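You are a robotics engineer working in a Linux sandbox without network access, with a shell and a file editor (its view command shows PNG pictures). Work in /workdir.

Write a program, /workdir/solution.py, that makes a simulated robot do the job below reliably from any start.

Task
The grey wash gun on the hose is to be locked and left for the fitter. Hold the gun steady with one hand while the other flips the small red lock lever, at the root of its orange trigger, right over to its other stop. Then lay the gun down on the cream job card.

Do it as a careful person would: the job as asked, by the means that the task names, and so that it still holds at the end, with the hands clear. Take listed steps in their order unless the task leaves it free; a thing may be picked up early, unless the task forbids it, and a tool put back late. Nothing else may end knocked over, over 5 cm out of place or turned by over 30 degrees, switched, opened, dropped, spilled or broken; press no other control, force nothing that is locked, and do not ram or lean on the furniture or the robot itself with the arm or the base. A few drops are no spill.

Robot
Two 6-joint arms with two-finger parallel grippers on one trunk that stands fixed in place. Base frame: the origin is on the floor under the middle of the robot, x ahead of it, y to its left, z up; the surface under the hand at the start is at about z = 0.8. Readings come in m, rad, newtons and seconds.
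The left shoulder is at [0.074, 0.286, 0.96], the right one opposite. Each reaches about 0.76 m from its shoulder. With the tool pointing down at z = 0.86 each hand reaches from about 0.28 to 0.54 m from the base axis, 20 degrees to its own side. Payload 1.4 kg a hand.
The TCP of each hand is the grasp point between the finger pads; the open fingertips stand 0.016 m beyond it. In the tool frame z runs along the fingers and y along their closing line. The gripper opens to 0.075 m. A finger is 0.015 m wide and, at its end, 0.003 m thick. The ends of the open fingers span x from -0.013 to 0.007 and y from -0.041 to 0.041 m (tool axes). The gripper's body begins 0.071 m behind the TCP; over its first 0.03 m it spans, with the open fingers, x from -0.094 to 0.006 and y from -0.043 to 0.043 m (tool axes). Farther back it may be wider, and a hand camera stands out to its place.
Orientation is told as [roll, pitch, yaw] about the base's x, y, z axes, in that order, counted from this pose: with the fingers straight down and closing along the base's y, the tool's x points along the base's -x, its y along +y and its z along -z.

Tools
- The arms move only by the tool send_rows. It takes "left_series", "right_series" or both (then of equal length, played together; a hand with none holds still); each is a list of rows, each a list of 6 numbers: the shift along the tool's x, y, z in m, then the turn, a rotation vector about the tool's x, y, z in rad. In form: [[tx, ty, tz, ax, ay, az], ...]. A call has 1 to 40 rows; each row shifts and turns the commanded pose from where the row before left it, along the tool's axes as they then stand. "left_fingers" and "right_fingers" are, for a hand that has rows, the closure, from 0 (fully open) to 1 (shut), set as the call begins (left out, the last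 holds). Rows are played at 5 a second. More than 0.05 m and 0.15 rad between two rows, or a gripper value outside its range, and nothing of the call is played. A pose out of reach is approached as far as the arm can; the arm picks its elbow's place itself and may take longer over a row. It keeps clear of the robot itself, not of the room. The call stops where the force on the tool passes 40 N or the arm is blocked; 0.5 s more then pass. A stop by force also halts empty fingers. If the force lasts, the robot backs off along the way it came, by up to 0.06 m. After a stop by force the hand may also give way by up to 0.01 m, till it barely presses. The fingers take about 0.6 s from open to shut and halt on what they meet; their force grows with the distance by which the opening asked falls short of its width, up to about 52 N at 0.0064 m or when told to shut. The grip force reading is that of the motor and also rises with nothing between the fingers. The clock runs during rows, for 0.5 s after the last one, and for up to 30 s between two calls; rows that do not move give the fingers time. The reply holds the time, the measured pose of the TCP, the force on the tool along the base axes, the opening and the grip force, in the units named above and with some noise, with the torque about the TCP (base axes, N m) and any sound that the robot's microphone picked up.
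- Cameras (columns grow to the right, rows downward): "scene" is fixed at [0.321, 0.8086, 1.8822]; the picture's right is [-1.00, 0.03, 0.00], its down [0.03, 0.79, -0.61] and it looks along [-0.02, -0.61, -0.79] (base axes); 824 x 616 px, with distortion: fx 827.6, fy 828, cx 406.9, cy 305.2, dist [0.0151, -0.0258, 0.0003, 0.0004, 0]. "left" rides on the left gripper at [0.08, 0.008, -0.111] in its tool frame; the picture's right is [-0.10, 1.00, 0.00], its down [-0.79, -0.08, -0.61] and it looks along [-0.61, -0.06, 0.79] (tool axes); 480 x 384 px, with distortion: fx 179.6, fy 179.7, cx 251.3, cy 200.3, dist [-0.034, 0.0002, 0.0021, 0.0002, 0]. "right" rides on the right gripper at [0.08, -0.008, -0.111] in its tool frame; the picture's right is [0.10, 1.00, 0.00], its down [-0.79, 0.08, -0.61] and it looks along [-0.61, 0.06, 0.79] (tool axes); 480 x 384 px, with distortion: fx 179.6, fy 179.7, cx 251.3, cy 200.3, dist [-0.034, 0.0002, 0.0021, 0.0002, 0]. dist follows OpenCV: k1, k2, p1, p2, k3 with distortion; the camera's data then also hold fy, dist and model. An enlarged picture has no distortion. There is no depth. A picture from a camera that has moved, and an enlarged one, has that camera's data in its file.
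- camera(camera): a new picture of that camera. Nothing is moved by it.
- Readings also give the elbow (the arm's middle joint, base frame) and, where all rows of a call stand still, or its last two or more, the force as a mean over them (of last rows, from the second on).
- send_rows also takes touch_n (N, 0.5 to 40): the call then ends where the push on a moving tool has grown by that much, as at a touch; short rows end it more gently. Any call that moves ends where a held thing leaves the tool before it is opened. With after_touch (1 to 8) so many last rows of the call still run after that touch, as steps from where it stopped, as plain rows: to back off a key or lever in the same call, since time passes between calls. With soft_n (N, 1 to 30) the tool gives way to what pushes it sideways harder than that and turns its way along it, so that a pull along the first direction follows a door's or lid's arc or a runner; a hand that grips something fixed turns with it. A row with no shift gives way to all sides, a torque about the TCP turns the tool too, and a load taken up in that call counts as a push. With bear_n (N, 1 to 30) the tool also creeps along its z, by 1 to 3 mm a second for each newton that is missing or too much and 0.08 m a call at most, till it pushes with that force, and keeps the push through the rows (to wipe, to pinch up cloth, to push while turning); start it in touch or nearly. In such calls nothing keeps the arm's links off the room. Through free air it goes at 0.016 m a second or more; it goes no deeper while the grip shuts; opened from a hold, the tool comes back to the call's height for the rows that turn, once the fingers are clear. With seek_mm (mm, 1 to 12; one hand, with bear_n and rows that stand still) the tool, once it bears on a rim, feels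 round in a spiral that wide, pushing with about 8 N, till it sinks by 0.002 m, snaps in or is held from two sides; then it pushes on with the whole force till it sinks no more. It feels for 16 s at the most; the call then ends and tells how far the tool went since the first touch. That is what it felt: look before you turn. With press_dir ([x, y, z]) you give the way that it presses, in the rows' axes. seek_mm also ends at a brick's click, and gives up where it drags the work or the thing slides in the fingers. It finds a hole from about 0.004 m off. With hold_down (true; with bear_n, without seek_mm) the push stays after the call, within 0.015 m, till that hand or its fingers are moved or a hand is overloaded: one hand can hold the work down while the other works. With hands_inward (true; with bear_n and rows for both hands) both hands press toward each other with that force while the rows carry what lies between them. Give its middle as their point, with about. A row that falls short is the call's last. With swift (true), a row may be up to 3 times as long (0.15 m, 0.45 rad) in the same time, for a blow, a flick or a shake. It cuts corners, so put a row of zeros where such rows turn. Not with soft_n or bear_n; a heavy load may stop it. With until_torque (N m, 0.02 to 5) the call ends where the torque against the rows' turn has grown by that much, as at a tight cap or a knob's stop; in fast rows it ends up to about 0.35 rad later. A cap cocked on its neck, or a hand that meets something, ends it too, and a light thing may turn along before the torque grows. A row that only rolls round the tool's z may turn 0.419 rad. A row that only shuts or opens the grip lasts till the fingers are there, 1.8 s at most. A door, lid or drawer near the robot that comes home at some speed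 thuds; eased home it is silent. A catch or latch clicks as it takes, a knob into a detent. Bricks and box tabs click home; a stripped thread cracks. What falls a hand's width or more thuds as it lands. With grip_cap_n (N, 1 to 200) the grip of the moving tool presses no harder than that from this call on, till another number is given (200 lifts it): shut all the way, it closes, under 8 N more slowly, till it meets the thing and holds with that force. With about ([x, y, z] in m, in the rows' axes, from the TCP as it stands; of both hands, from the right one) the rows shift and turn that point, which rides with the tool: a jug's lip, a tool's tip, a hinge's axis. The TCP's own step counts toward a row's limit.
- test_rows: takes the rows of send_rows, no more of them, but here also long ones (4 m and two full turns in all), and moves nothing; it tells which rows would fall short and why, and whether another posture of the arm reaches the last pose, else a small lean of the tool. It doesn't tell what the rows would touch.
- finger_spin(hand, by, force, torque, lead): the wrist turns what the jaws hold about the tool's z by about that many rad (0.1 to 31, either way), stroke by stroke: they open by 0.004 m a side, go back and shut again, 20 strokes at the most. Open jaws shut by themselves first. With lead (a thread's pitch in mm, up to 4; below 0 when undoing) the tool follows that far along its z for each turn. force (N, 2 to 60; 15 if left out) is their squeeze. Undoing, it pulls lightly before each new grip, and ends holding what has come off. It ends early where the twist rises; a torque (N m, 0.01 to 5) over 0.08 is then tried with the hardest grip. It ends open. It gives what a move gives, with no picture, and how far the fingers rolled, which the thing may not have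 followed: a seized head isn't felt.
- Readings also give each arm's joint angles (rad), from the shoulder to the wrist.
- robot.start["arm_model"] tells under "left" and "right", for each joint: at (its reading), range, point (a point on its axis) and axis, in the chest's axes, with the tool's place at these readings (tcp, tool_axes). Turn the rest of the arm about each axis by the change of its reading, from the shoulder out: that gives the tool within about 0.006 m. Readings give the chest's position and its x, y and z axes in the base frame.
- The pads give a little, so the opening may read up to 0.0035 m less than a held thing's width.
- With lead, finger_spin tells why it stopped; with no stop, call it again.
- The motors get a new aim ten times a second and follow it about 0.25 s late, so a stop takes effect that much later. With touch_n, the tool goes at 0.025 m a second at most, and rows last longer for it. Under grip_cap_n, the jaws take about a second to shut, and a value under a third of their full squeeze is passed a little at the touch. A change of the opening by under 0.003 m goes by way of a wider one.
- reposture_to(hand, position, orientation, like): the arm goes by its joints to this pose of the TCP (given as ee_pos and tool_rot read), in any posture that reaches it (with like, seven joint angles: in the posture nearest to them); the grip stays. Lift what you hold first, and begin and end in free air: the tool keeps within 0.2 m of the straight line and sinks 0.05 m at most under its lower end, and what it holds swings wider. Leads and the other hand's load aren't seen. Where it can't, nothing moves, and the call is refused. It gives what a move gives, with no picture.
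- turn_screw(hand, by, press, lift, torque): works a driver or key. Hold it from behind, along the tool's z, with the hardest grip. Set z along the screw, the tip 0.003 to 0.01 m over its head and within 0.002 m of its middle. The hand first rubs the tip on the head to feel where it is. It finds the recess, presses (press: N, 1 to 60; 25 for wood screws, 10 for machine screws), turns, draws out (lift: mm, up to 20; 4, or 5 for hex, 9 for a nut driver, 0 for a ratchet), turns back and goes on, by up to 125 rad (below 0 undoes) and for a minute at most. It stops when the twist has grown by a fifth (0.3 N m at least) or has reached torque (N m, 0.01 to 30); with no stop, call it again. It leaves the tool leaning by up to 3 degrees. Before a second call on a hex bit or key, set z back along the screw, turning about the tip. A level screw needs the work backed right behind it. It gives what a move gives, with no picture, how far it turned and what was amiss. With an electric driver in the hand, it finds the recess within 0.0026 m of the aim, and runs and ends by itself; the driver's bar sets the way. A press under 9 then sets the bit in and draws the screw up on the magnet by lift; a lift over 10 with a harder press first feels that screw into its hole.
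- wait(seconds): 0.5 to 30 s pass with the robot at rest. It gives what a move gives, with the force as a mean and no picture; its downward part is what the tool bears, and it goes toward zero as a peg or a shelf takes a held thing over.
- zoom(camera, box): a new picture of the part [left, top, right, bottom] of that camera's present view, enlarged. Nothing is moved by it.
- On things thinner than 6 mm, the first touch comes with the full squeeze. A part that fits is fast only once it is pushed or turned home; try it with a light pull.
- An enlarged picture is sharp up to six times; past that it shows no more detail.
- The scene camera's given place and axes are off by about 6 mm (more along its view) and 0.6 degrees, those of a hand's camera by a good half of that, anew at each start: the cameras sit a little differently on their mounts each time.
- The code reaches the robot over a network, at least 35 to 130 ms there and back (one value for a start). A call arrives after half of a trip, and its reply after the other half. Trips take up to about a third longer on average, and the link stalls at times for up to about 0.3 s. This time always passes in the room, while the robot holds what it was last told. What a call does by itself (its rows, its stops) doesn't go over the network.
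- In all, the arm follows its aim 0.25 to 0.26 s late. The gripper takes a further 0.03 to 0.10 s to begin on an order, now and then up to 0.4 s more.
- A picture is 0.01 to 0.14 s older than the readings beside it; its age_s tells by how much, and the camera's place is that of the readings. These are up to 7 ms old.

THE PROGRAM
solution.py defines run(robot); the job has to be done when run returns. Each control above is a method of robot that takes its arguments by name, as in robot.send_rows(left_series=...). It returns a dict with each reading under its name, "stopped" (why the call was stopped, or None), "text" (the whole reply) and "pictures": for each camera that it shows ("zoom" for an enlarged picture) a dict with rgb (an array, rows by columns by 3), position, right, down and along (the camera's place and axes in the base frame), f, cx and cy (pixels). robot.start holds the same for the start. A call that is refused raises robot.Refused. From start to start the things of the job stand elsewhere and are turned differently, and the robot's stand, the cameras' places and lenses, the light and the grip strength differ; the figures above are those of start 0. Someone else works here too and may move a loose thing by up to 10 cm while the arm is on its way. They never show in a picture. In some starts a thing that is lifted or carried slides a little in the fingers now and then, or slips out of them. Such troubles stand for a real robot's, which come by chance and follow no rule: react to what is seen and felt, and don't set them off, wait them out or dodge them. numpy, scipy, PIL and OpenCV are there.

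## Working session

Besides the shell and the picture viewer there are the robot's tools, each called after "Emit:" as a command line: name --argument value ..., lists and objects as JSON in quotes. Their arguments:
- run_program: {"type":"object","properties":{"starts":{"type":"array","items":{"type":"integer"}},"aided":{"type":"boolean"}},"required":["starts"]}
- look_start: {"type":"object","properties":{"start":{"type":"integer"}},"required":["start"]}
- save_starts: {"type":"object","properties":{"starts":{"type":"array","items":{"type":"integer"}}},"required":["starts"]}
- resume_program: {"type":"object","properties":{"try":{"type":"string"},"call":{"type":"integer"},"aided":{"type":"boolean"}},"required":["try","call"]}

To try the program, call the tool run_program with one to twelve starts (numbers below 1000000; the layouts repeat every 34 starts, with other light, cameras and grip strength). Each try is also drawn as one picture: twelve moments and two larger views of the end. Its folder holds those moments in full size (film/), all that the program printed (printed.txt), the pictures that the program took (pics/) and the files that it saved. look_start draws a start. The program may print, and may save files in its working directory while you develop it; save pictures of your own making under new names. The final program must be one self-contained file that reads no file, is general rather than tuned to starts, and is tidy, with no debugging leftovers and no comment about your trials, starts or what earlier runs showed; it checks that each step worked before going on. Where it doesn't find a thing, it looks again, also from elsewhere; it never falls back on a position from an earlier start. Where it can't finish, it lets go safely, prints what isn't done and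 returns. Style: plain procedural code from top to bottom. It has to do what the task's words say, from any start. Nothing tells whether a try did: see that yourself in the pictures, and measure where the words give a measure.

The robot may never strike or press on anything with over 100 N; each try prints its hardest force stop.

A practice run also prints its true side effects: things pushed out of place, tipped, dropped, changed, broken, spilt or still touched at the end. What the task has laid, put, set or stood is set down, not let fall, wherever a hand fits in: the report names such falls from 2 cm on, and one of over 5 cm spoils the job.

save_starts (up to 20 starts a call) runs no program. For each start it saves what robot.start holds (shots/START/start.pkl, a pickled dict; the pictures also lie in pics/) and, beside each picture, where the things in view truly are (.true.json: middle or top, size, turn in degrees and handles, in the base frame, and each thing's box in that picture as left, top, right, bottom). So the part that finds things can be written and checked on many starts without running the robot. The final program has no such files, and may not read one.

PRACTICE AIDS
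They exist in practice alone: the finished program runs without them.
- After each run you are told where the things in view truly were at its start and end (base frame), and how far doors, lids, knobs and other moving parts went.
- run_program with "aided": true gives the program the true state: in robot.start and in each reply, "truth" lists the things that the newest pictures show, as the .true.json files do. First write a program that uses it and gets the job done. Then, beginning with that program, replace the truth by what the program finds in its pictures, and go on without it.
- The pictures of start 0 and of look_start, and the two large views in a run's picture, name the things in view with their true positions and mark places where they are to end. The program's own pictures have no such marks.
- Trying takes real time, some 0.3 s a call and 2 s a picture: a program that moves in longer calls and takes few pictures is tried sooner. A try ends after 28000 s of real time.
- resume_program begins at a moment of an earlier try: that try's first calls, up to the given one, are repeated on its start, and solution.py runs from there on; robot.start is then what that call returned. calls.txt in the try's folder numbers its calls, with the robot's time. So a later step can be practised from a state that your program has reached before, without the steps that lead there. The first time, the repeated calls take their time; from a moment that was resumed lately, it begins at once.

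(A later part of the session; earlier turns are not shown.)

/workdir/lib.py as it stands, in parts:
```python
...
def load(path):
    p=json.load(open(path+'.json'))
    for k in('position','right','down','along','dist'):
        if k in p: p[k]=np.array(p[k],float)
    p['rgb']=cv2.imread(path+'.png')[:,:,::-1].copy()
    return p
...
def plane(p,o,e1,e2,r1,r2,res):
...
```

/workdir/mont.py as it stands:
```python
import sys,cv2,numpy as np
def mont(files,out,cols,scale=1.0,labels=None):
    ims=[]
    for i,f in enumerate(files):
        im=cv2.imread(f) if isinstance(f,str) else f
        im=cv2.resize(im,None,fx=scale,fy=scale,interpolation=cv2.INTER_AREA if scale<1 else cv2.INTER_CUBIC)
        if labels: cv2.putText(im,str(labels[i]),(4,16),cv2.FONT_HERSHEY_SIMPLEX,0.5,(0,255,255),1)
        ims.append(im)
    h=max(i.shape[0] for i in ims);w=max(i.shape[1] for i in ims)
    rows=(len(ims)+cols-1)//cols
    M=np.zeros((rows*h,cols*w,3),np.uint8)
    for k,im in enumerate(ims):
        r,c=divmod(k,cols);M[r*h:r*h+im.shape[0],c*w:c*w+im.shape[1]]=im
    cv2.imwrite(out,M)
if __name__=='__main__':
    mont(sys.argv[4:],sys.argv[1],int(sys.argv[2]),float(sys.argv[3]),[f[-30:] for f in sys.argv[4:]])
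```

View /workdir/v/m1.png

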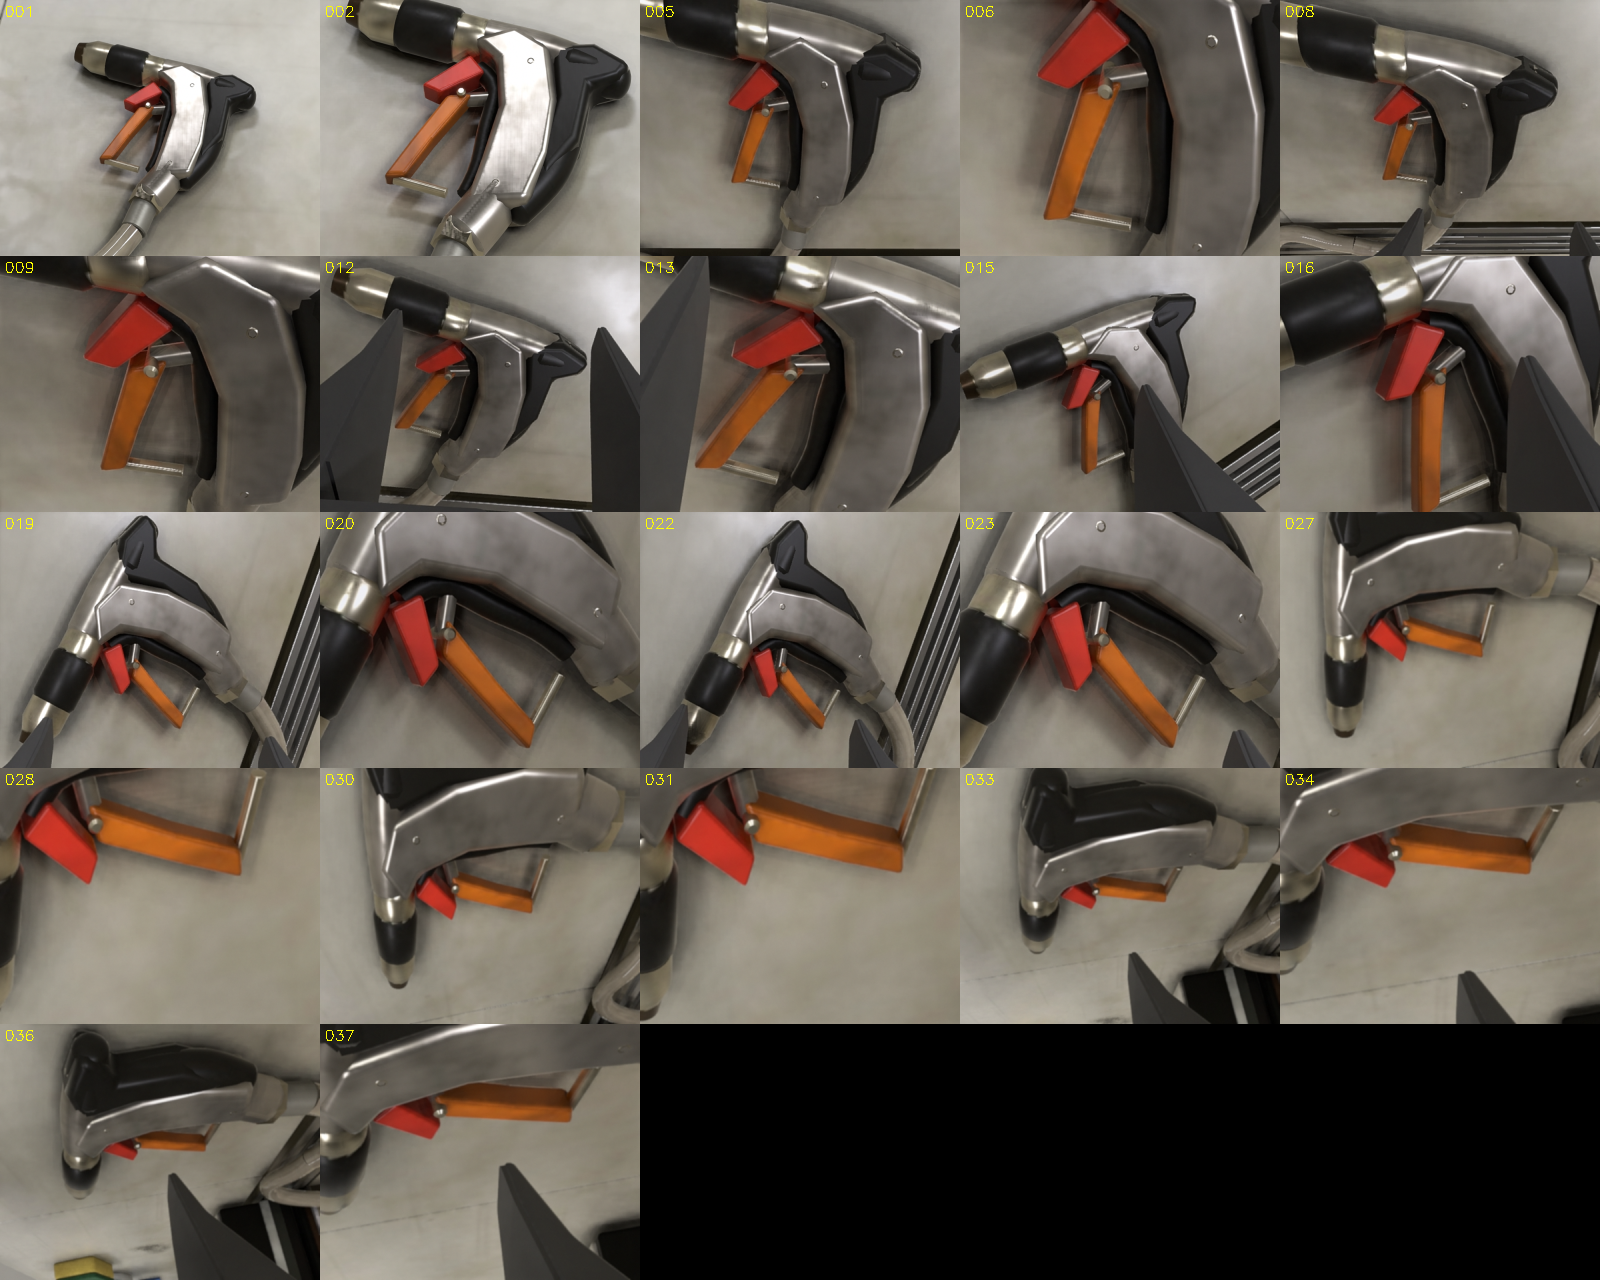

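```bash
cd /workdir; cat > t.py <<'E'
from lib import *
p=load('runs/007_start18/pics/019_zoom');print(p['position'])
P=np.array([0.399,-0.069,0.816])
a=plane(p,P,np.array([0,-1.,0]),np.array([-1.,0,0]),(-0.08,0.08),(-0.11,0.05),0.00016)
p=load('runs/007_start18/pics/020_zoom')
b=plane(p,P,np.array([0,-1.,0]),np.array([-1.,0,0]),(-0.02,0.04),(-0.065,0.015),0.00008)
cv2.imwrite('v/m1.png',np.hstack([a[:1000],b[:1000]]))
E
python3 t.py
```

```text
[ 0.3539 -0.0987  1.0401]
```

View /workdir/v/m1.png

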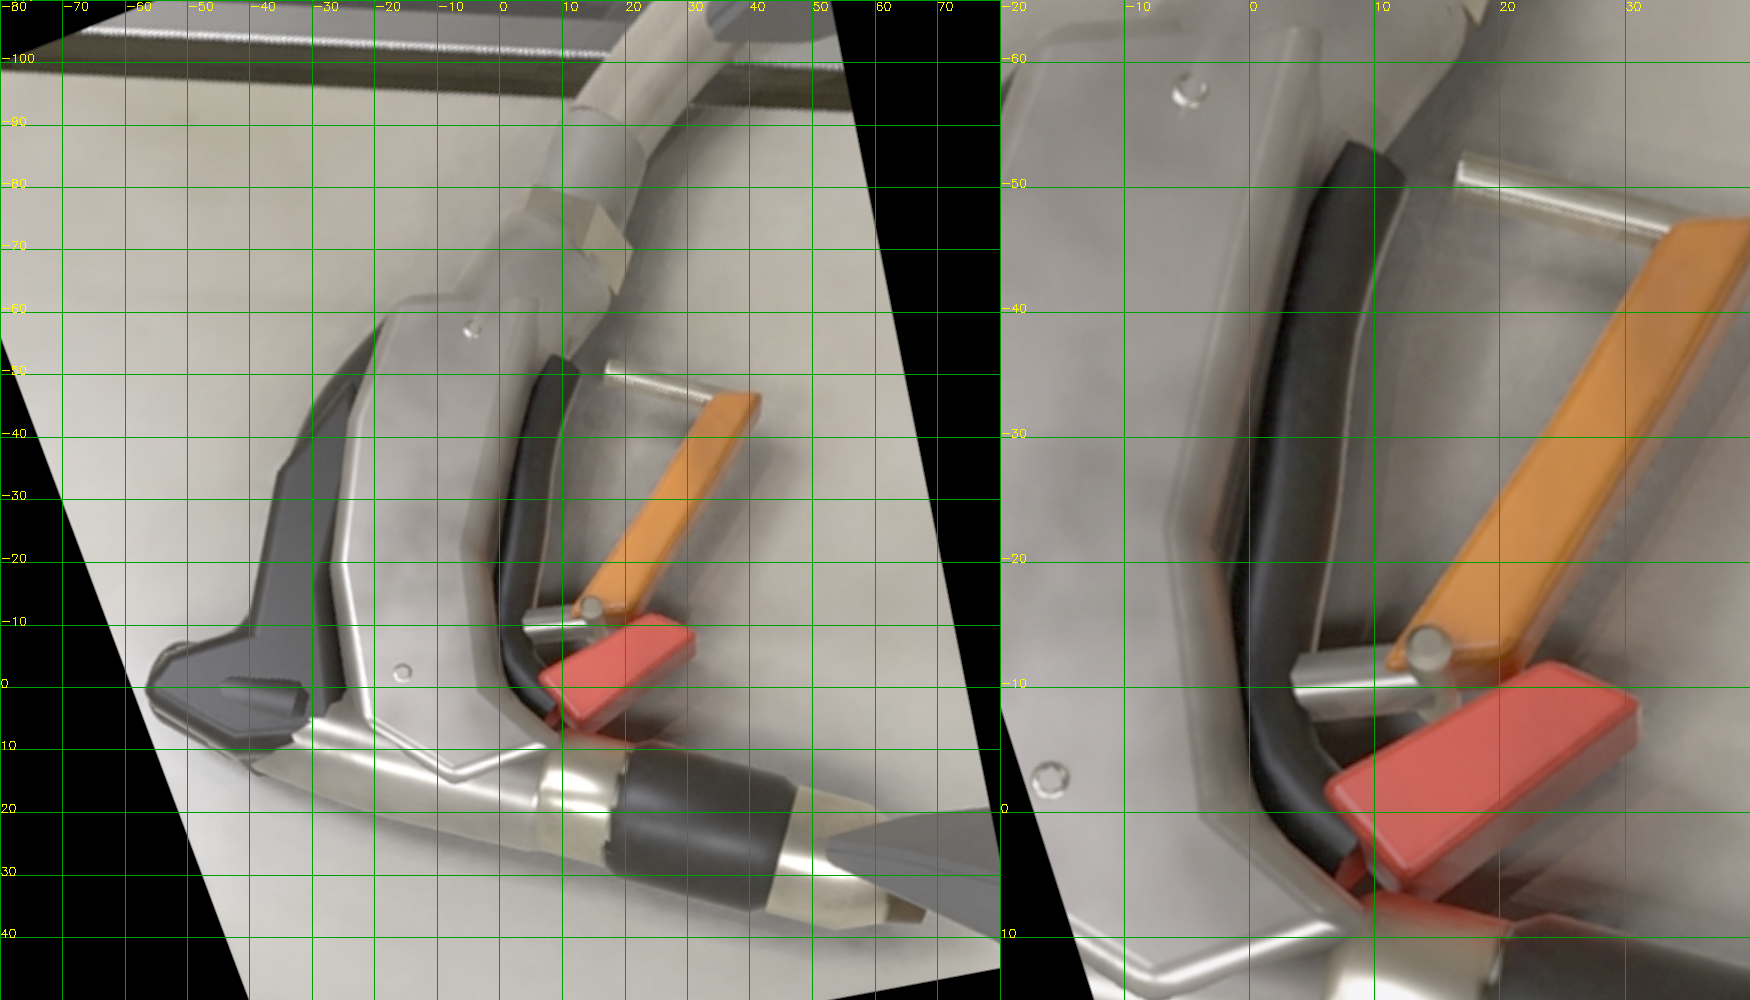

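```bash
cd /workdir; cat > vis.py <<'E'
import cv2
import numpy as np
from scipy import ndimage
from scipy.spatial import ConvexHull
from scipy.spatial.transform import Rotation as Rot

BENCH=0.8
MID=0.012
HALF={
 'lever':('red',[(5.8,3.1,6),(-1,-2.7,6),(12.5,-21.7,6),(16,-15.2,6)]),
 'trigger':('orange',[(16,-2.2,5),(16,-12.2,5),(50.5,-32.2,5),(51,-25.2,5)]),
 'tail':('black',[(4,65.8,3),(9.5,63,4),(12,49,5),(-9.5,47.3,4),(-2,62.3,4),(3,63,7),(9,48,11),(-3,47,11),(12,35,11),(-4,39,10)]),
 'back':('black',[(12,49,4),(38,45,4),(62,28,4),(12,45,10),(38,41,10),(58,27,9),(14,33,10),(40,30,10)]),
 'head':('',[(-1,30,13),(-10,16,13),(-5,2,13),(6,12,13),(24,13,13),(24,34,13)]),
 'grip':('',[(24,13,13),(24,34,13),(44,32,13),(64,25,13),(64,5,13)]),
}
SLEEVE=[(-15.5,-9.2,11.5),(-22,-35.7,11.5)]
def mirrored(v):
    v=np.array(v,float)/1000
    return np.vstack([v,v*[1,1,-1]])
def tube(ends):
    e=np.array(ends,float)/1000
    d=e[1,:2]-e[0,:2];d/=np.linalg.norm(d)
    a=np.arange(16)*np.pi/8
    ring=np.c_[-d[1]*np.cos(a),d[0]*np.cos(a),np.sin(a)]
    return np.vstack([[x,y,0]+r*ring for x,y,r in e])
def rz(a): return Rot.from_euler('z',a).as_matrix()
def gun_parts(lever,half=None,sleeve=None):
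    parts={k:(c,mirrored(v)) for k,(c,v) in (half or HALF).items()}
    parts['sleeve']=('black',tube(SLEEVE if sleeve is None else sleeve))
    parts['lever']=('red',parts['lever'][1]@rz(lever).T)
    return parts
def project(p,X):
    d=np.asarray(X,float)-p['position']
    z=d@p['along'];x=d@p['right']/z;y=d@p['down']/z
    if 'dist' in p:
        k1,k2,p1,p2,k3=p['dist'];r=x*x+y*y;f=1+k1*r+k2*r*r+k3*r**3
        x,y=x*f+2*p1*x*y+p2*(r+2*x*x),y*f+p1*(r+2*y*y)+2*p2*x*y
    return np.stack([p['cx']+p['f']*x,p['cy']+p.get('fy',p['f'])*y],-1)
def on_plane(p,uv,z):
    K=np.array([[p['f'],0,p['cx']],[0,p.get('fy',p['f']),p['cy']],[0,0,1.]])
    x,y=cv2.undistortPoints(np.array([[uv]],float),K,np.array(p.get('dist',np.zeros(5)),float))[0,0]
    d=p['along']+x*p['right']+y*p['down']
    return p['position']+d*(z-p['position'][2])/d[2]
def ramp(v,a,b): return np.clip((v-a)/(b-a),0,1)
def colours(p):
    im=cv2.GaussianBlur(p['rgb'].astype(np.float32),(0,0),0.8)
    lum=im.mean(2)
    white=np.median(im[lum>=np.percentile(lum,60)],axis=0)
    r,g,b=np.moveaxis(im/white,2,0)
    sat=(r-b)/(r+b+0.12);hue=(g-b)/np.maximum(r-b,0.02)
    vivid=ramp(sat,0.15,0.4)
    return {'red':vivid*ramp(hue,0.27,0.13),'orange':vivid*ramp(hue,0.15,0.29)*ramp(hue,0.8,0.65),
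            'black':ramp(np.maximum(r,g),0.55,0.15)*(1-vivid)}
def hidden(eye,X,solid):
    eq=ConvexHull(solid).equations
    a=eq[:,:3]@eye+eq[:,3];b=(X-eye)@eq[:,:3].T
    t=-a/np.where(np.abs(b)<1e-12,1e-12,b)
    enter=np.where(b<0,t,0).max(1);leave=np.where(b>0,t,1).min(1)
    return enter<np.minimum(leave,0.995)
def outline(p,parts,screens=()):
    out=[]
    for name,(colour,V) in parts.items():
        if not colour: continue
        uv=project(p,V)
        h=ConvexHull(uv).vertices
        i,j,t=[],[],[]
        for a,b in zip(h,np.roll(h,-1)):
            n=int(np.linalg.norm(uv[a]-uv[b])/4+0.5)
            i+=[a]*n;j+=[b]*n;t+=list((np.arange(n)+.5)/max(n,1))
        if not i: continue
        i,j,t=np.array(i),np.array(j),np.array(t)
        X=V[i]+t[:,None]*(V[j]-V[i]);at=project(p,X)
        e=uv[j]-uv[i];nrm=np.c_[e[:,1],-e[:,0]]/np.linalg.norm(e,axis=1)[:,None]
        ok=(at>4).all(1)&(at<np.array(p['rgb'].shape[1::-1])-5).all(1)
        for other,(c,W) in parts.items():
            if other!=name: ok&=~hidden(p['position'],X,W)
        for W in screens: ok&=~hidden(p['position'],X,W)
        out.append(dict(name=name,colour=colour,i=i[ok],j=j[ok],t=t[ok],at=at[ok],n=nrm[ok]))
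    return out
def edges(maps,o,reach):
    s=np.arange(-reach-4,reach+4.01,0.5)
    pts=o['at'][:,None]+s[None,:,None]*o['n'][:,None]
    prof=ndimage.map_coordinates(maps[o['colour']],[pts[...,1],pts[...,0]],order=1,mode='nearest')
    fall=-ndimage.gaussian_filter1d(prof,2.0,axis=1,order=1)*5.0
    k=(fall*np.exp(-0.5*(s/reach)**2)*(np.abs(s)<=reach)).argmax(1)
    strength=fall[np.arange(len(k)),k]
    return o['at']+s[k,None]*o['n'],ramp(strength,0.1,0.35)
def placed(x,parts):
    R=Rot.from_rotvec([x[3],x[4],0]).as_matrix()@rz(x[5])
    return {k:(c,V@R.T+x[:3]) for k,(c,V) in parts.items()}
def fit(p,maps,shape,x,sigma,screens=(),reaches=(24,16,12,8,6,4,3,3),x0=None):
    x=np.array(x,float);x0=x.copy() if x0 is None else x0
    for reach in reaches:
        O=outline(p,shape(x),screens)
        E=[edges(maps,o,reach) for o in O]
        goal=np.vstack([e[0] for e in E]);w=np.concatenate([e[1] for e in E]);n=np.vstack([o['n'] for o in O])
        def miss(x):
            P=shape(x)
            X=np.vstack([P[o['name']][1][o['i']]*(1-o['t'][:,None])+P[o['name']][1][o['j']]*o['t'][:,None] for o in O])
            return ((project(p,X)-goal)*n).sum(1)
        r=miss(x)
        J=np.array([(miss(x+d*1e-5)-r)/1e-5 for d in np.eye(len(x))]).T
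        dx=np.zeros(len(x));c=reach/3
        for _ in range(4):
            W=w/(1+((r+J@dx)/c)**2)/(3*c)**2
            H=J.T@(W[:,None]*J)+np.diag(1/sigma**2)
            dx=-np.linalg.solve(H,J.T@(W*r)+(x-x0)/sigma**2)
        x+=dx
    good=w*(np.abs(r+J@dx)<2)
    names=np.concatenate([[o['name']]*len(o['t']) for o in O])
    return x,{k:(round(float(good[names==k].mean()),2),int((names==k).sum())) for k in set(names)},np.sqrt(np.diag(np.linalg.inv(H)))
def blobs(m,least):
    n,lab,st,cen=cv2.connectedComponentsWithStats((m>0.5).astype(np.uint8))
    return [(cen[k],st[k,4]) for k in range(1,n) if st[k,4]>=least]
def rough_gun(p,maps):
    best=None
    for a,na in blobs(maps['red'],4):
        A=on_plane(p,a,BENCH+MID);px=(np.linalg.norm(A-p['position'])/p['f'])**2
        for b,nb in blobs(maps['orange'],6):
            B=on_plane(p,b,BENCH+MID);d=np.linalg.norm(B-A)
            cost=((d-0.028)/0.008)**2+(np.log(na*px/250e-6)/0.6)**2+(np.log(nb*px/380e-6)/0.6)**2
            if cost<14 and (best is None or cost<best[0]):
                yaw=np.arctan2(*(B-A)[1::-1])+0.33
                best=cost,np.r_[A-rz(yaw)@[0.008,-0.009,0],0,0,yaw,0]
    return None if best is None else best[1]
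def draw(p,parts,screens=()):
    im=p['rgb'][:,:,::-1].copy();im=(255*(im/255.)**0.7).astype(np.uint8)
    for o in outline(p,parts,screens):
        for a in o['at']: cv2.circle(im,(int(round(a[0])),int(round(a[1]))),1,(0,255,0),-1)
    return im
E
cat > t.py <<'E'
from lib import load,grid,np,cv2,json
from vis import *
from mont import mont
import glob,time
np.set_printoptions(precision=1,suppress=True,linewidth=170)
o=[]
for f in sorted(glob.glob('runs/007_start18/pics/*zoom.png')):
    p=load(f[:-4]);t=time.time();m=colours(p);x=rough_gun(p,m)
    if x is None: print(f,'none');o.append(p['rgb'][:,:,::-1]);continue
    x0=x.copy();x[5]=0
    sg=np.array([.02,.02,.01,.05,.05,.2,1e-4])
    x,q,sd=fit(p,m,lambda x:placed(x,gun_parts(x[6])),x,sg)
    print(f[-12:-9],np.degrees(x0[5]).round(),(x[:3]-[0.399,-0.069,0.812])*1000,np.degrees(x[3:]),{k[:3]:v[0] for k,v in sorted(q.items())},round(time.time()-t,2))
    o.append(draw(p,placed(x,gun_parts(x[6]))))
mont([cv2.resize(o[i],(480,384),interpolation=cv2.INTER_AREA) for i in (0,2,4,6,8,10,12,13,14,16,18,20)],'v/m1.png',4)
E
python3 t.py
```

```text
001 4.0 [-0.1 -4.   9.7] [-2.8  1.1  5.3 -0. ] {'bac': 0.2, 'lev': 0.73, 'sle': 0.46, 'tai': 0.26, 'tri': 0.42} 0.23
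002 5.0 [-1.  -4.3  8.5] [-2.3  1.7  5.2 -0. ] {'bac': 0.09, 'lev': 0.64, 'sle': 0.35, 'tai': 0.22, 'tri': 0.32} 0.37
005 1.0 [-7.7 -9.3  8.1] [ 0.7  1.1  0.6 -0. ] {'bac': 0.54, 'lev': 0.55, 'sle': 0.57, 'tai': 0.39, 'tri': 0.9} 0.19
006 1.0 [ -7.6 -10.1   3.2] [-4.5 -1.3  0.7 -0. ] {'bac': 0.06, 'lev': 0.82, 'tai': 0.17, 'tri': 0.85} 0.18
008 1.0 [-2.  -9.9  4.7] [ 1.8  0.1  1.6 -0. ] {'bac': 0.56, 'lev': 0.55, 'sle': 0.69, 'tai': 0.38, 'tri': 0.79} 0.17
009 2.0 [ -0.8 -10.4   1.6] [ 0.4  1.3  1.  -0. ] {'bac': 0.12, 'lev': 0.37, 'sle': 0.53, 'tai': 0.23, 'tri': 0.83} 0.18
012 -1.0 [ -0.9 -13.4   6.6] [ 1.9 -0.1  0.7 -0. ] {'bac': 0.88, 'lev': 0.65, 'sle': 0.85, 'tai': 0.41, 'tri': 0.68} 0.17
013 -2.0 [ -2.2 -13.1   8.3] [ 2.5  3.2  0.6 -0. ] {'bac': 0.71, 'lev': 0.61, 'sle': 0.48, 'tai': 0.24, 'tri': 0.64} 0.18
015 -2.0 [ 3.6 -8.5  1.9] [ 3.7  2.1 -0.5 -0. ] {'bac': 0.93, 'lev': 0.51, 'sle': 0.84, 'tai': 0.33, 'tri': 0.82} 0.16
016 -2.0 [ 4.3 -8.1  1. ] [ 5.9  2.6 -0.7 -0. ] {'bac': 1.0, 'lev': 0.43, 'sle': 0.6, 'tai': 0.1, 'tri': 0.79} 0.18
019 -1.0 [-2.7 -9.  -2.5] [ 2.7 -1.1  0.1 -0. ] {'bac': 0.89, 'lev': 0.86, 'sle': 0.89, 'tai': 0.49, 'tri': 0.95} 0.17
020 -1.0 [-3.1 -8.8 -1.1] [ 3.8 -1.6  0.3 -0. ] {'bac': 0.86, 'lev': 0.89, 'sle': 0.76, 'tri': 0.75} 0.17
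022 -1.0 [ 3.6 -8.4 -5.1] [ 3.5  0.1  0.5 -0. ] {'bac': 0.82, 'lev': 0.77, 'sle': 0.89, 'tai': 0.4, 'tri': 0.91} 0.19
023 -0.0 [ 3.4 -8.7 -5.2] [ 4.  -0.2 -0.  -0. ] {'bac': 0.98, 'lev': 0.49, 'sle': 0.48, 'tri': 0.82} 0.2
027 6.0 [-8.1 13.  -9. ] [ 1.3  5.2  0.8 -0. ] {'bac': 0.0, 'lev': 0.6, 'sle': 0.68, 'tai': 0.36, 'tri': 0.35} 0.17
028 6.0 [-10.9   8.4 -17.6] [-3.   3.1  4.9  0. ] {'lev': 0.66, 'sle': 0.27, 'tri': 0.5} 0.18
030 7.0 [-2.9 11.8 -8.1] [ 1.8  3.6  0.7 -0. ] {'bac': 0.0, 'lev': 0.74, 'sle': 0.69, 'tai': 0.44, 'tri': 0.35} 0.17
031 7.0 [-3.4 12.5 -6.9] [1.9 2.4 2.1 0. ] {'lev': 0.72, 'sle': 0.5, 'tri': 0.34} 0.19
033 14.0 [-1.3 20.7 -2. ] [ 2.8  3.   1.9 -0. ] {'bac': 0.35, 'lev': 0.06, 'sle': 0.47, 'tai': 0.47, 'tri': 0.74} 0.17
034 14.0 [-1.  23.9  1.5] [3.6 0.3 0.4 0. ] {'bac': 0.0, 'lev': 0.41, 'sle': 0.52, 'tai': 0.31, 'tri': 0.28} 0.18
036 19.0 [-0.4 20.4 -5.4] [ 3.5  2.2  1.9 -0. ] {'bac': 0.36, 'lev': 0.0, 'sle': 0.48, 'tai': 0.47, 'tri': 0.97} 0.17
037 19.0 [-0.5 22.5 -4.4] [ 3.9  1.1  2.  -0. ] {'bac': 0.0, 'lev': 0.0, 'sle': 0.39, 'tai': 0.28, 'tri': 0.92} 0.21
```

View /workdir/v/m1.png

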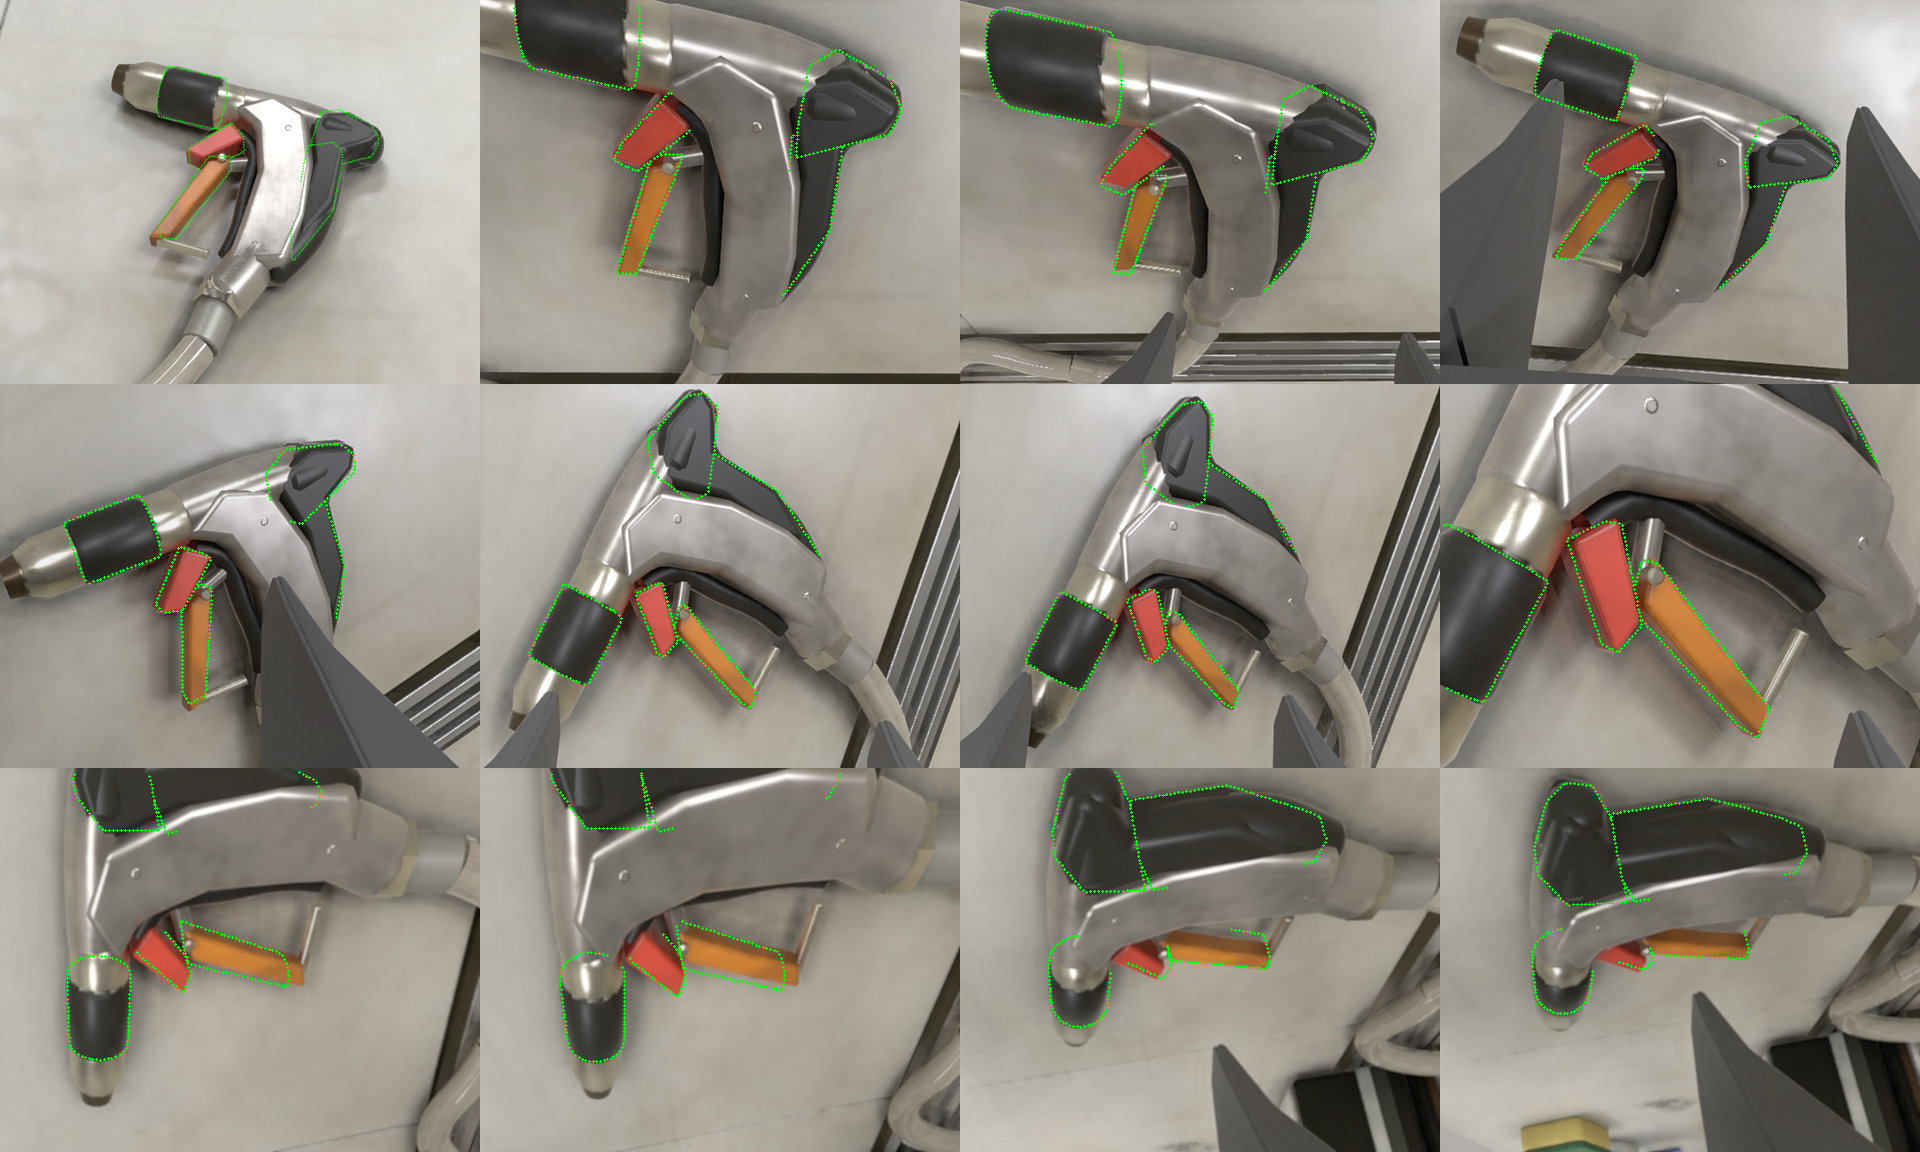

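```bash
cd /workdir; python3 - <<'E'
s=open('vis.py').read()
a=s.index("HALF={");b=s.index("def mirrored")
s=s[:a]+'''HALF={
 'lever':('red',[(5.8,3.1,6),(-1,-2.7,6),(12.5,-21.7,6),(16,-15.2,6)]),
 'trigger':('orange',[(16,-2.2,5),(16,-12.2,5),(50.5,-32.2,5),(52,-25.2,5)]),
 'tail':('black',[(4,66.5,3),(10,63,3),(12.5,55,3),(-9.5,48,3),(-3,62.3,3),(3,63,7),(9,60,7),(-2,58,7),(10,50,10),(-4,47,9),(3,48,12),(8,38,12)]),
 'back':('black',[(12,50,3),(38,46,3),(52,38,3),(66,26,3),(12,45,10),(38,41,10),(52,36,8),(63,25,8),(14,33,10),(40,30,10),(62,18,6)]),
 'head':('',[(-1,30,13),(-10,16,13),(-5,2,13),(6,12,13),(24,13,13),(24,34,13),(0,35,11),(24,37,11)]),
 'grip':('',[(24,13,13),(24,34,13),(44,32,13),(64,25,13),(64,5,13),(24,37,11),(44,35,11),(22,5,5),(54,-1,5)]),
 'neck':('',[(-3,42,9),(-11,44,3),(-16,20,7),(0,20,10),(3,36,10)]),
}
SLEEVE=[(-15.5,-9.2,11.5),(-22,-35.7,11.5)]
'''+s[b:]
s=s.replace("""    parts['lever']=""","""    e=np.array(SLEEVE if sleeve is None else sleeve,float);d=(e[1]-e[0])*[1,1,0];thin=np.array([0,0,0.7])
    parts['collar']=('',tube([e[0]-0.45*d-thin,e[0]+0.1*d-thin]))
    parts['nozzle']=('',tube([e[1]-0.1*d-thin,e[1]+0.4*d-thin]))
    parts['lever']=""")
open('vis.py','w').write(s)
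E
cat > ba.py <<'E'
from lib import load,np,cv2,json,pickle
import vis
from vis import *
from mont import mont
import glob,time,os,copy
np.set_printoptions(precision=1,suppress=True,linewidth=170)
files=[]
for d,P in (('007_start18',(0.399,-0.069)),('007_start9',(0.399,-0.119)),('007_start24',(0.499,-0.119)),('007_start7',(0.449,-0.169)),('003_start9',(0.399,-0.119))):
    files+=[(f[:-4],P) for f in sorted(glob.glob(f'runs/{d}/pics/*zoom.png'))]
files+=[(f'runs/005_start17/pics/{n}_zoom',(0.449,-0.069)) for n in('002','004','009','011')]
V=[]
sg=np.array([.02,.02,.01,.05,.05,.2,1e-4])
for f,P in files:
    p=load(f);m=colours(p);m={k:v.astype(np.float32) for k,v in m.items()};x=rough_gun(p,m)
    if x is None: continue
    x[5]=0
    x,q,sd=fit(p,m,lambda x:placed(x,gun_parts(x[6])),x,sg)
    if np.mean([v[0] for v in q.values()])<0.3: print('drop',f);continue
    scene=p['rgb'].shape[1]>500
    V.append(dict(f=f,p=p,m=m,x=x,x0=np.array([*P,0.812,-0.008,0.008,0,0]),sg=np.array([.01,.01,.008,.01,.01,.01,1e-4]) if scene else np.array([.02,.02,.012,.05,.05,.03,1e-4]),scene=scene))
print(len(V))
names=['lever','trigger','tail','back']
th=np.concatenate([np.array(HALF[k][1],float).ravel() for k in names]+[np.array(SLEEVE,float).ravel()]);th0=th.copy()
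def unpack(th):
    H=dict(HALF);i=0
    for k in names:
        n=len(HALF[k][1])*3;H[k]=(HALF[k][0],th[i:i+n].reshape(-1,3));i+=n
    return H,th[i:].reshape(2,3)
for it,reach in enumerate((14,12,10,8,8,6,6,5,4,4,3,3)):
    A=np.eye(len(th))/2.0**2;b=(th-th0)/2.0**2;keep=[]
    base=gun_parts(0,*unpack(th));pert=[gun_parts(0,*unpack(th+d*0.01)) for d in np.eye(len(th))]
    tot=[]
    for v in V:
        p=v['p'];x=v['x']
        O=outline(p,placed(x,base));E=[edges(v['m'],o,reach) for o in O]
        goal=np.vstack([e[0] for e in E]);w=np.concatenate([e[1] for e in E]);n=np.vstack([o['n'] for o in O])
        def miss(x,P):
            X=np.vstack([P[o['name']][1][o['i']]*(1-o['t'][:,None])+P[o['name']][1][o['j']]*o['t'][:,None] for o in O])
            X=placed(x,{'a':(0,X)})['a'][1]
            return ((project(p,X)-goal)*n).sum(1)
        r=miss(x,base);c=reach/3
        Jx=np.array([(miss(x+d*1e-5,base)-r)/1e-5 for d in np.eye(7)]).T
        Jt=np.array([(miss(x,P)-r)/0.01 for P in pert]).T
        W=w/(1+(r/c)**2)/(3*c)**2
        Hxx=Jx.T@(W[:,None]*Jx)+np.diag(1/v['sg']**2);Hxt=Jx.T@(W[:,None]*Jt);gx=Jx.T@(W*r)+(x-v['x0'])/v['sg']**2
        Hi=np.linalg.inv(Hxx)
        A+=Jt.T@(W[:,None]*Jt)-Hxt.T@Hi@Hxt;b+=Jt.T@(W*r)-Hxt.T@Hi@gx
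        keep.append((Hi,Hxt,gx));tot.append(np.mean(w*(np.abs(r)<1.5)));v['q']=tot[-1]
    dt=-np.linalg.solve(A,b);th=th+dt
    for v,(Hi,Hxt,gx) in zip(V,keep): v['x']=v['x']-Hi@(gx+Hxt@dt)
    print(it,np.mean(tot).round(3),np.abs(dt).max().round(2))
H,SL=unpack(th)
for k in names: print(k,[tuple(float(round(a,1)) for a in r) for r in H[k][1]])
print([tuple(float(round(a,1)) for a in r) for r in SL])
pickle.dump((H,SL),open('model.pkl','wb'))
for v in V[::2]: print(v['f'][5:],'S' if v['scene'] else ' ',(v['x']-v['x0'])[:3]*1000,np.degrees(v['x'][3:6]),round(v['q'],2))
o=[cv2.resize(draw(v['p'],placed(v['x'],gun_parts(0,H,SL))),(480,384),interpolation=cv2.INTER_AREA) for v in V]
mont([o[i] for i in (1,2,4,6,8,10,13,14,18,20,22,23)],'v/m1.png',4)
E
time python3 ba.py
```

```text
drop runs/007_start18/pics/037_zoom
drop runs/007_start9/pics/034_zoom
drop runs/007_start24/pics/033_zoom
drop runs/007_start24/pics/034_zoom
drop runs/007_start24/pics/037_zoom
drop runs/007_start7/pics/034_zoom
drop runs/007_start7/pics/037_zoom
drop runs/003_start9/pics/002_zoom
88
0 0.477 3.78
1 0.469 1.47
2 0.516 1.32
3 0.545 1.23
4 0.566 1.16
5 0.586 0.86
6 0.605 1.01
7 0.623 0.78
8 0.643 0.67
9 0.649 0.38
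10 0.67 0.32
11 0.671 0.23
lever [(5.1, 2.2, 4.7), (-1.4, -4.2, 7.3), (13.3, -23.3, 5.0), (16.3, -15.8, 4.9)]
trigger [(16.2, -2.6, 3.3), (17.1, -12.5, 3.4), (56.3, -32.9, 3.4), (56.2, -25.4, 3.0)]
tail [(1.7, 67.0, 3.0), (8.4, 64.6, 2.3), (10.2, 54.5, 2.2), (-10.6, 49.3, 6.4), (-1.7, 65.1, 6.9), (1.3, 64.6, 8.3), (7.1, 60.1, 6.7), (-3.7, 59.9, 8.7), (9.6, 48.8, 9.0), (-6.0, 42.6, 10.9), (3.0, 48.0, 12.0), (6.2, 32.8, 15.0)]
back [(9.9, 49.5, 7.1), (37.5, 47.2, 5.7), (54.8, 41.8, 2.7), (71.3, 28.7, 4.0), (11.0, 45.3, 12.1), (37.3, 42.3, 12.1), (52.4, 36.4, 8.6), (62.5, 25.3, 6.7), (14.4, 35.1, 9.5), (40.0, 30.0, 10.0), (62.2, 18.1, 4.5)]
[(-15.6, -12.7, 11.5), (-21.5, -39.0, 11.2)]
007_start18/pics/001_zoom S [ 0.8 -2.2  9.5] [-0.7  0.7  0.2] 0.71
007_start18/pics/005_zoom   [-5.5 -9.3  1.5] [-2.6  4.6 -2.6] 0.77
007_start18/pics/008_zoom   [-0.6 -8.9  0.9] [-2.4  4.9 -2.6] 0.75
007_start18/pics/012_zoom   [ -0.1 -11.8   4.5] [-2.6  5.4 -2.8] 0.76
007_start18/pics/015_zoom   [ 3.3 -7.4  2.6] [-1.5  7.  -2.8] 0.81
007_start18/pics/019_zoom   [-2.1 -7.2 -6.4] [-1.2  6.4 -2.3] 0.75
007_start18/pics/022_zoom   [ 3.8 -6.8 -6.3] [-0.7  6.4 -2.1] 0.8
007_start18/pics/027_zoom   [-8.5 14.8 -8.2] [1.7 0.8 0.4] 0.62
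007_start18/pics/030_zoom   [-3.3 13.9 -7.7] [1.7 1.1 0.3] 0.63
007_start18/pics/033_zoom   [-2.9 11.9 -9. ] [ 0.5  2.3 -0.9] 0.59
007_start18/pics/036_zoom   [ -1.8  12.2 -10.2] [ 1.6  2.3 -0.8] 0.56
007_start9/pics/002_zoom S [ 0.   3.8 17.3] [-0.2  0.8  0.5] 0.62
007_start9/pics/006_zoom   [11.5  1.8 -0.1] [-2.1 -0.6  1.4] 0.77
007_start9/pics/010_zoom   [ 8.5  4.6 -1. ] [-2.  -2.5  1.5] 0.71
007_start9/pics/013_zoom   [  6.    3.3 -10.1] [ 0.  -4.7  2.8] 0.71
007_start9/pics/016_zoom   [-3.8 -0.  -6.4] [-3.7  1.5  3.7] 0.79
007_start9/pics/020_zoom   [  4.9  -2.4 -13. ] [-0.9  1.1  2.1] 0.71
007_start9/pics/023_zoom   [ 0.9 -0.1 -7.2] [-4.   1.5  1.9] 0.78
007_start9/pics/028_zoom   [  8.  -42.4  -8.7] [ 2.4 -3.4 -1.6] 0.32
007_start9/pics/031_zoom   [  9.3 -41.   -5.7] [-2.1 -1.8 -1.6] 0.27
007_start9/pics/036_zoom   [ -0.1 -17.8   9. ] [-2.9 -4.7 -1.5] 0.36
007_start24/pics/001_zoom S [  9.4 -10.7   3.5] [-0.7  0.4  0.2] 0.67
007_start24/pics/005_zoom   [17.2  7.4 17.1] [ 0.3 -3.3  0.5] 0.77
007_start24/pics/009_zoom   [-6.  -3.  -3.3] [-1.5  0.7  0.5] 0.72
007_start24/pics/012_zoom   [-0.2  0.3  3.7] [-0.2 -0.5  1. ] 0.79
007_start24/pics/015_zoom   [-1.8 -0.7  4.5] [-0.3 -1.1  0.9] 0.82
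007_start24/pics/019_zoom   [-0.5  1.4  5.7] [-1.1 -0.8  1.2] 0.77
007_start24/pics/022_zoom   [-2.   0.9  3.7] [-0.9 -0.9  1.1] 0.75
007_start24/pics/027_zoom   [-20.7  23.  -32.9] [2.5 2.6 0.9] 0.76
007_start24/pics/031_zoom   [11.   1.4  1.2] [0.4 0.8 0.1] 0.59
007_start7/pics/002_zoom S [-9.6  0.4  3.8] [-0.6  0.7 -0.1] 0.66
007_start7/pics/006_zoom   [-4.3  1.8 -4.5] [-3.   0.2 -0.2] 0.71
007_start7/pics/010_zoom   [-1.4  1.7 -7.2] [-2.9 -0.9 -0.3] 0.72
007_start7/pics/013_zoom   [-2.7  0.5 -7.8] [-0.1 -2.5 -0.3] 0.67
007_start7/pics/016_zoom   [-8.   2.9  6.6] [-0.9  4.5  1.1] 0.74
007_start7/pics/020_zoom   [-4.4  5.   2.6] [-2.   3.5  0.5] 0.73
007_start7/pics/023_zoom   [-2.3  4.6  2. ] [-1.5  3.3  0.5] 0.77
007_start7/pics/028_zoom   [-8.8  2.1 -0.7] [-1.1  1.4  0.2] 0.74
007_start7/pics/031_zoom   [-2.8 -2.2 -4.9] [-0.2 -0.1  1.5] 0.58
007_start7/pics/036_zoom   [-3.4 -0.9 -5.5] [-1.8  0.7  0.3] 0.52
003_start9/pics/003_zoom   [8.4 1.  0.7] [-3.2 -1.4  2.5] 0.82
003_start9/pics/005_zoom   [ -6.3 -26.   10.9] [-0.9 -3.2 -3.1] 0.51
005_start17/pics/002_zoom   [2.  8.6 5.1] [1.  0.2 0.7] 0.85
005_start17/pics/009_zoom S [ 0.3 -0.8 -1.7] [-0.4  0.2  0.2] 0.6
real	1m33.464s
user	2m31.160s
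sys	0m1.346s
```

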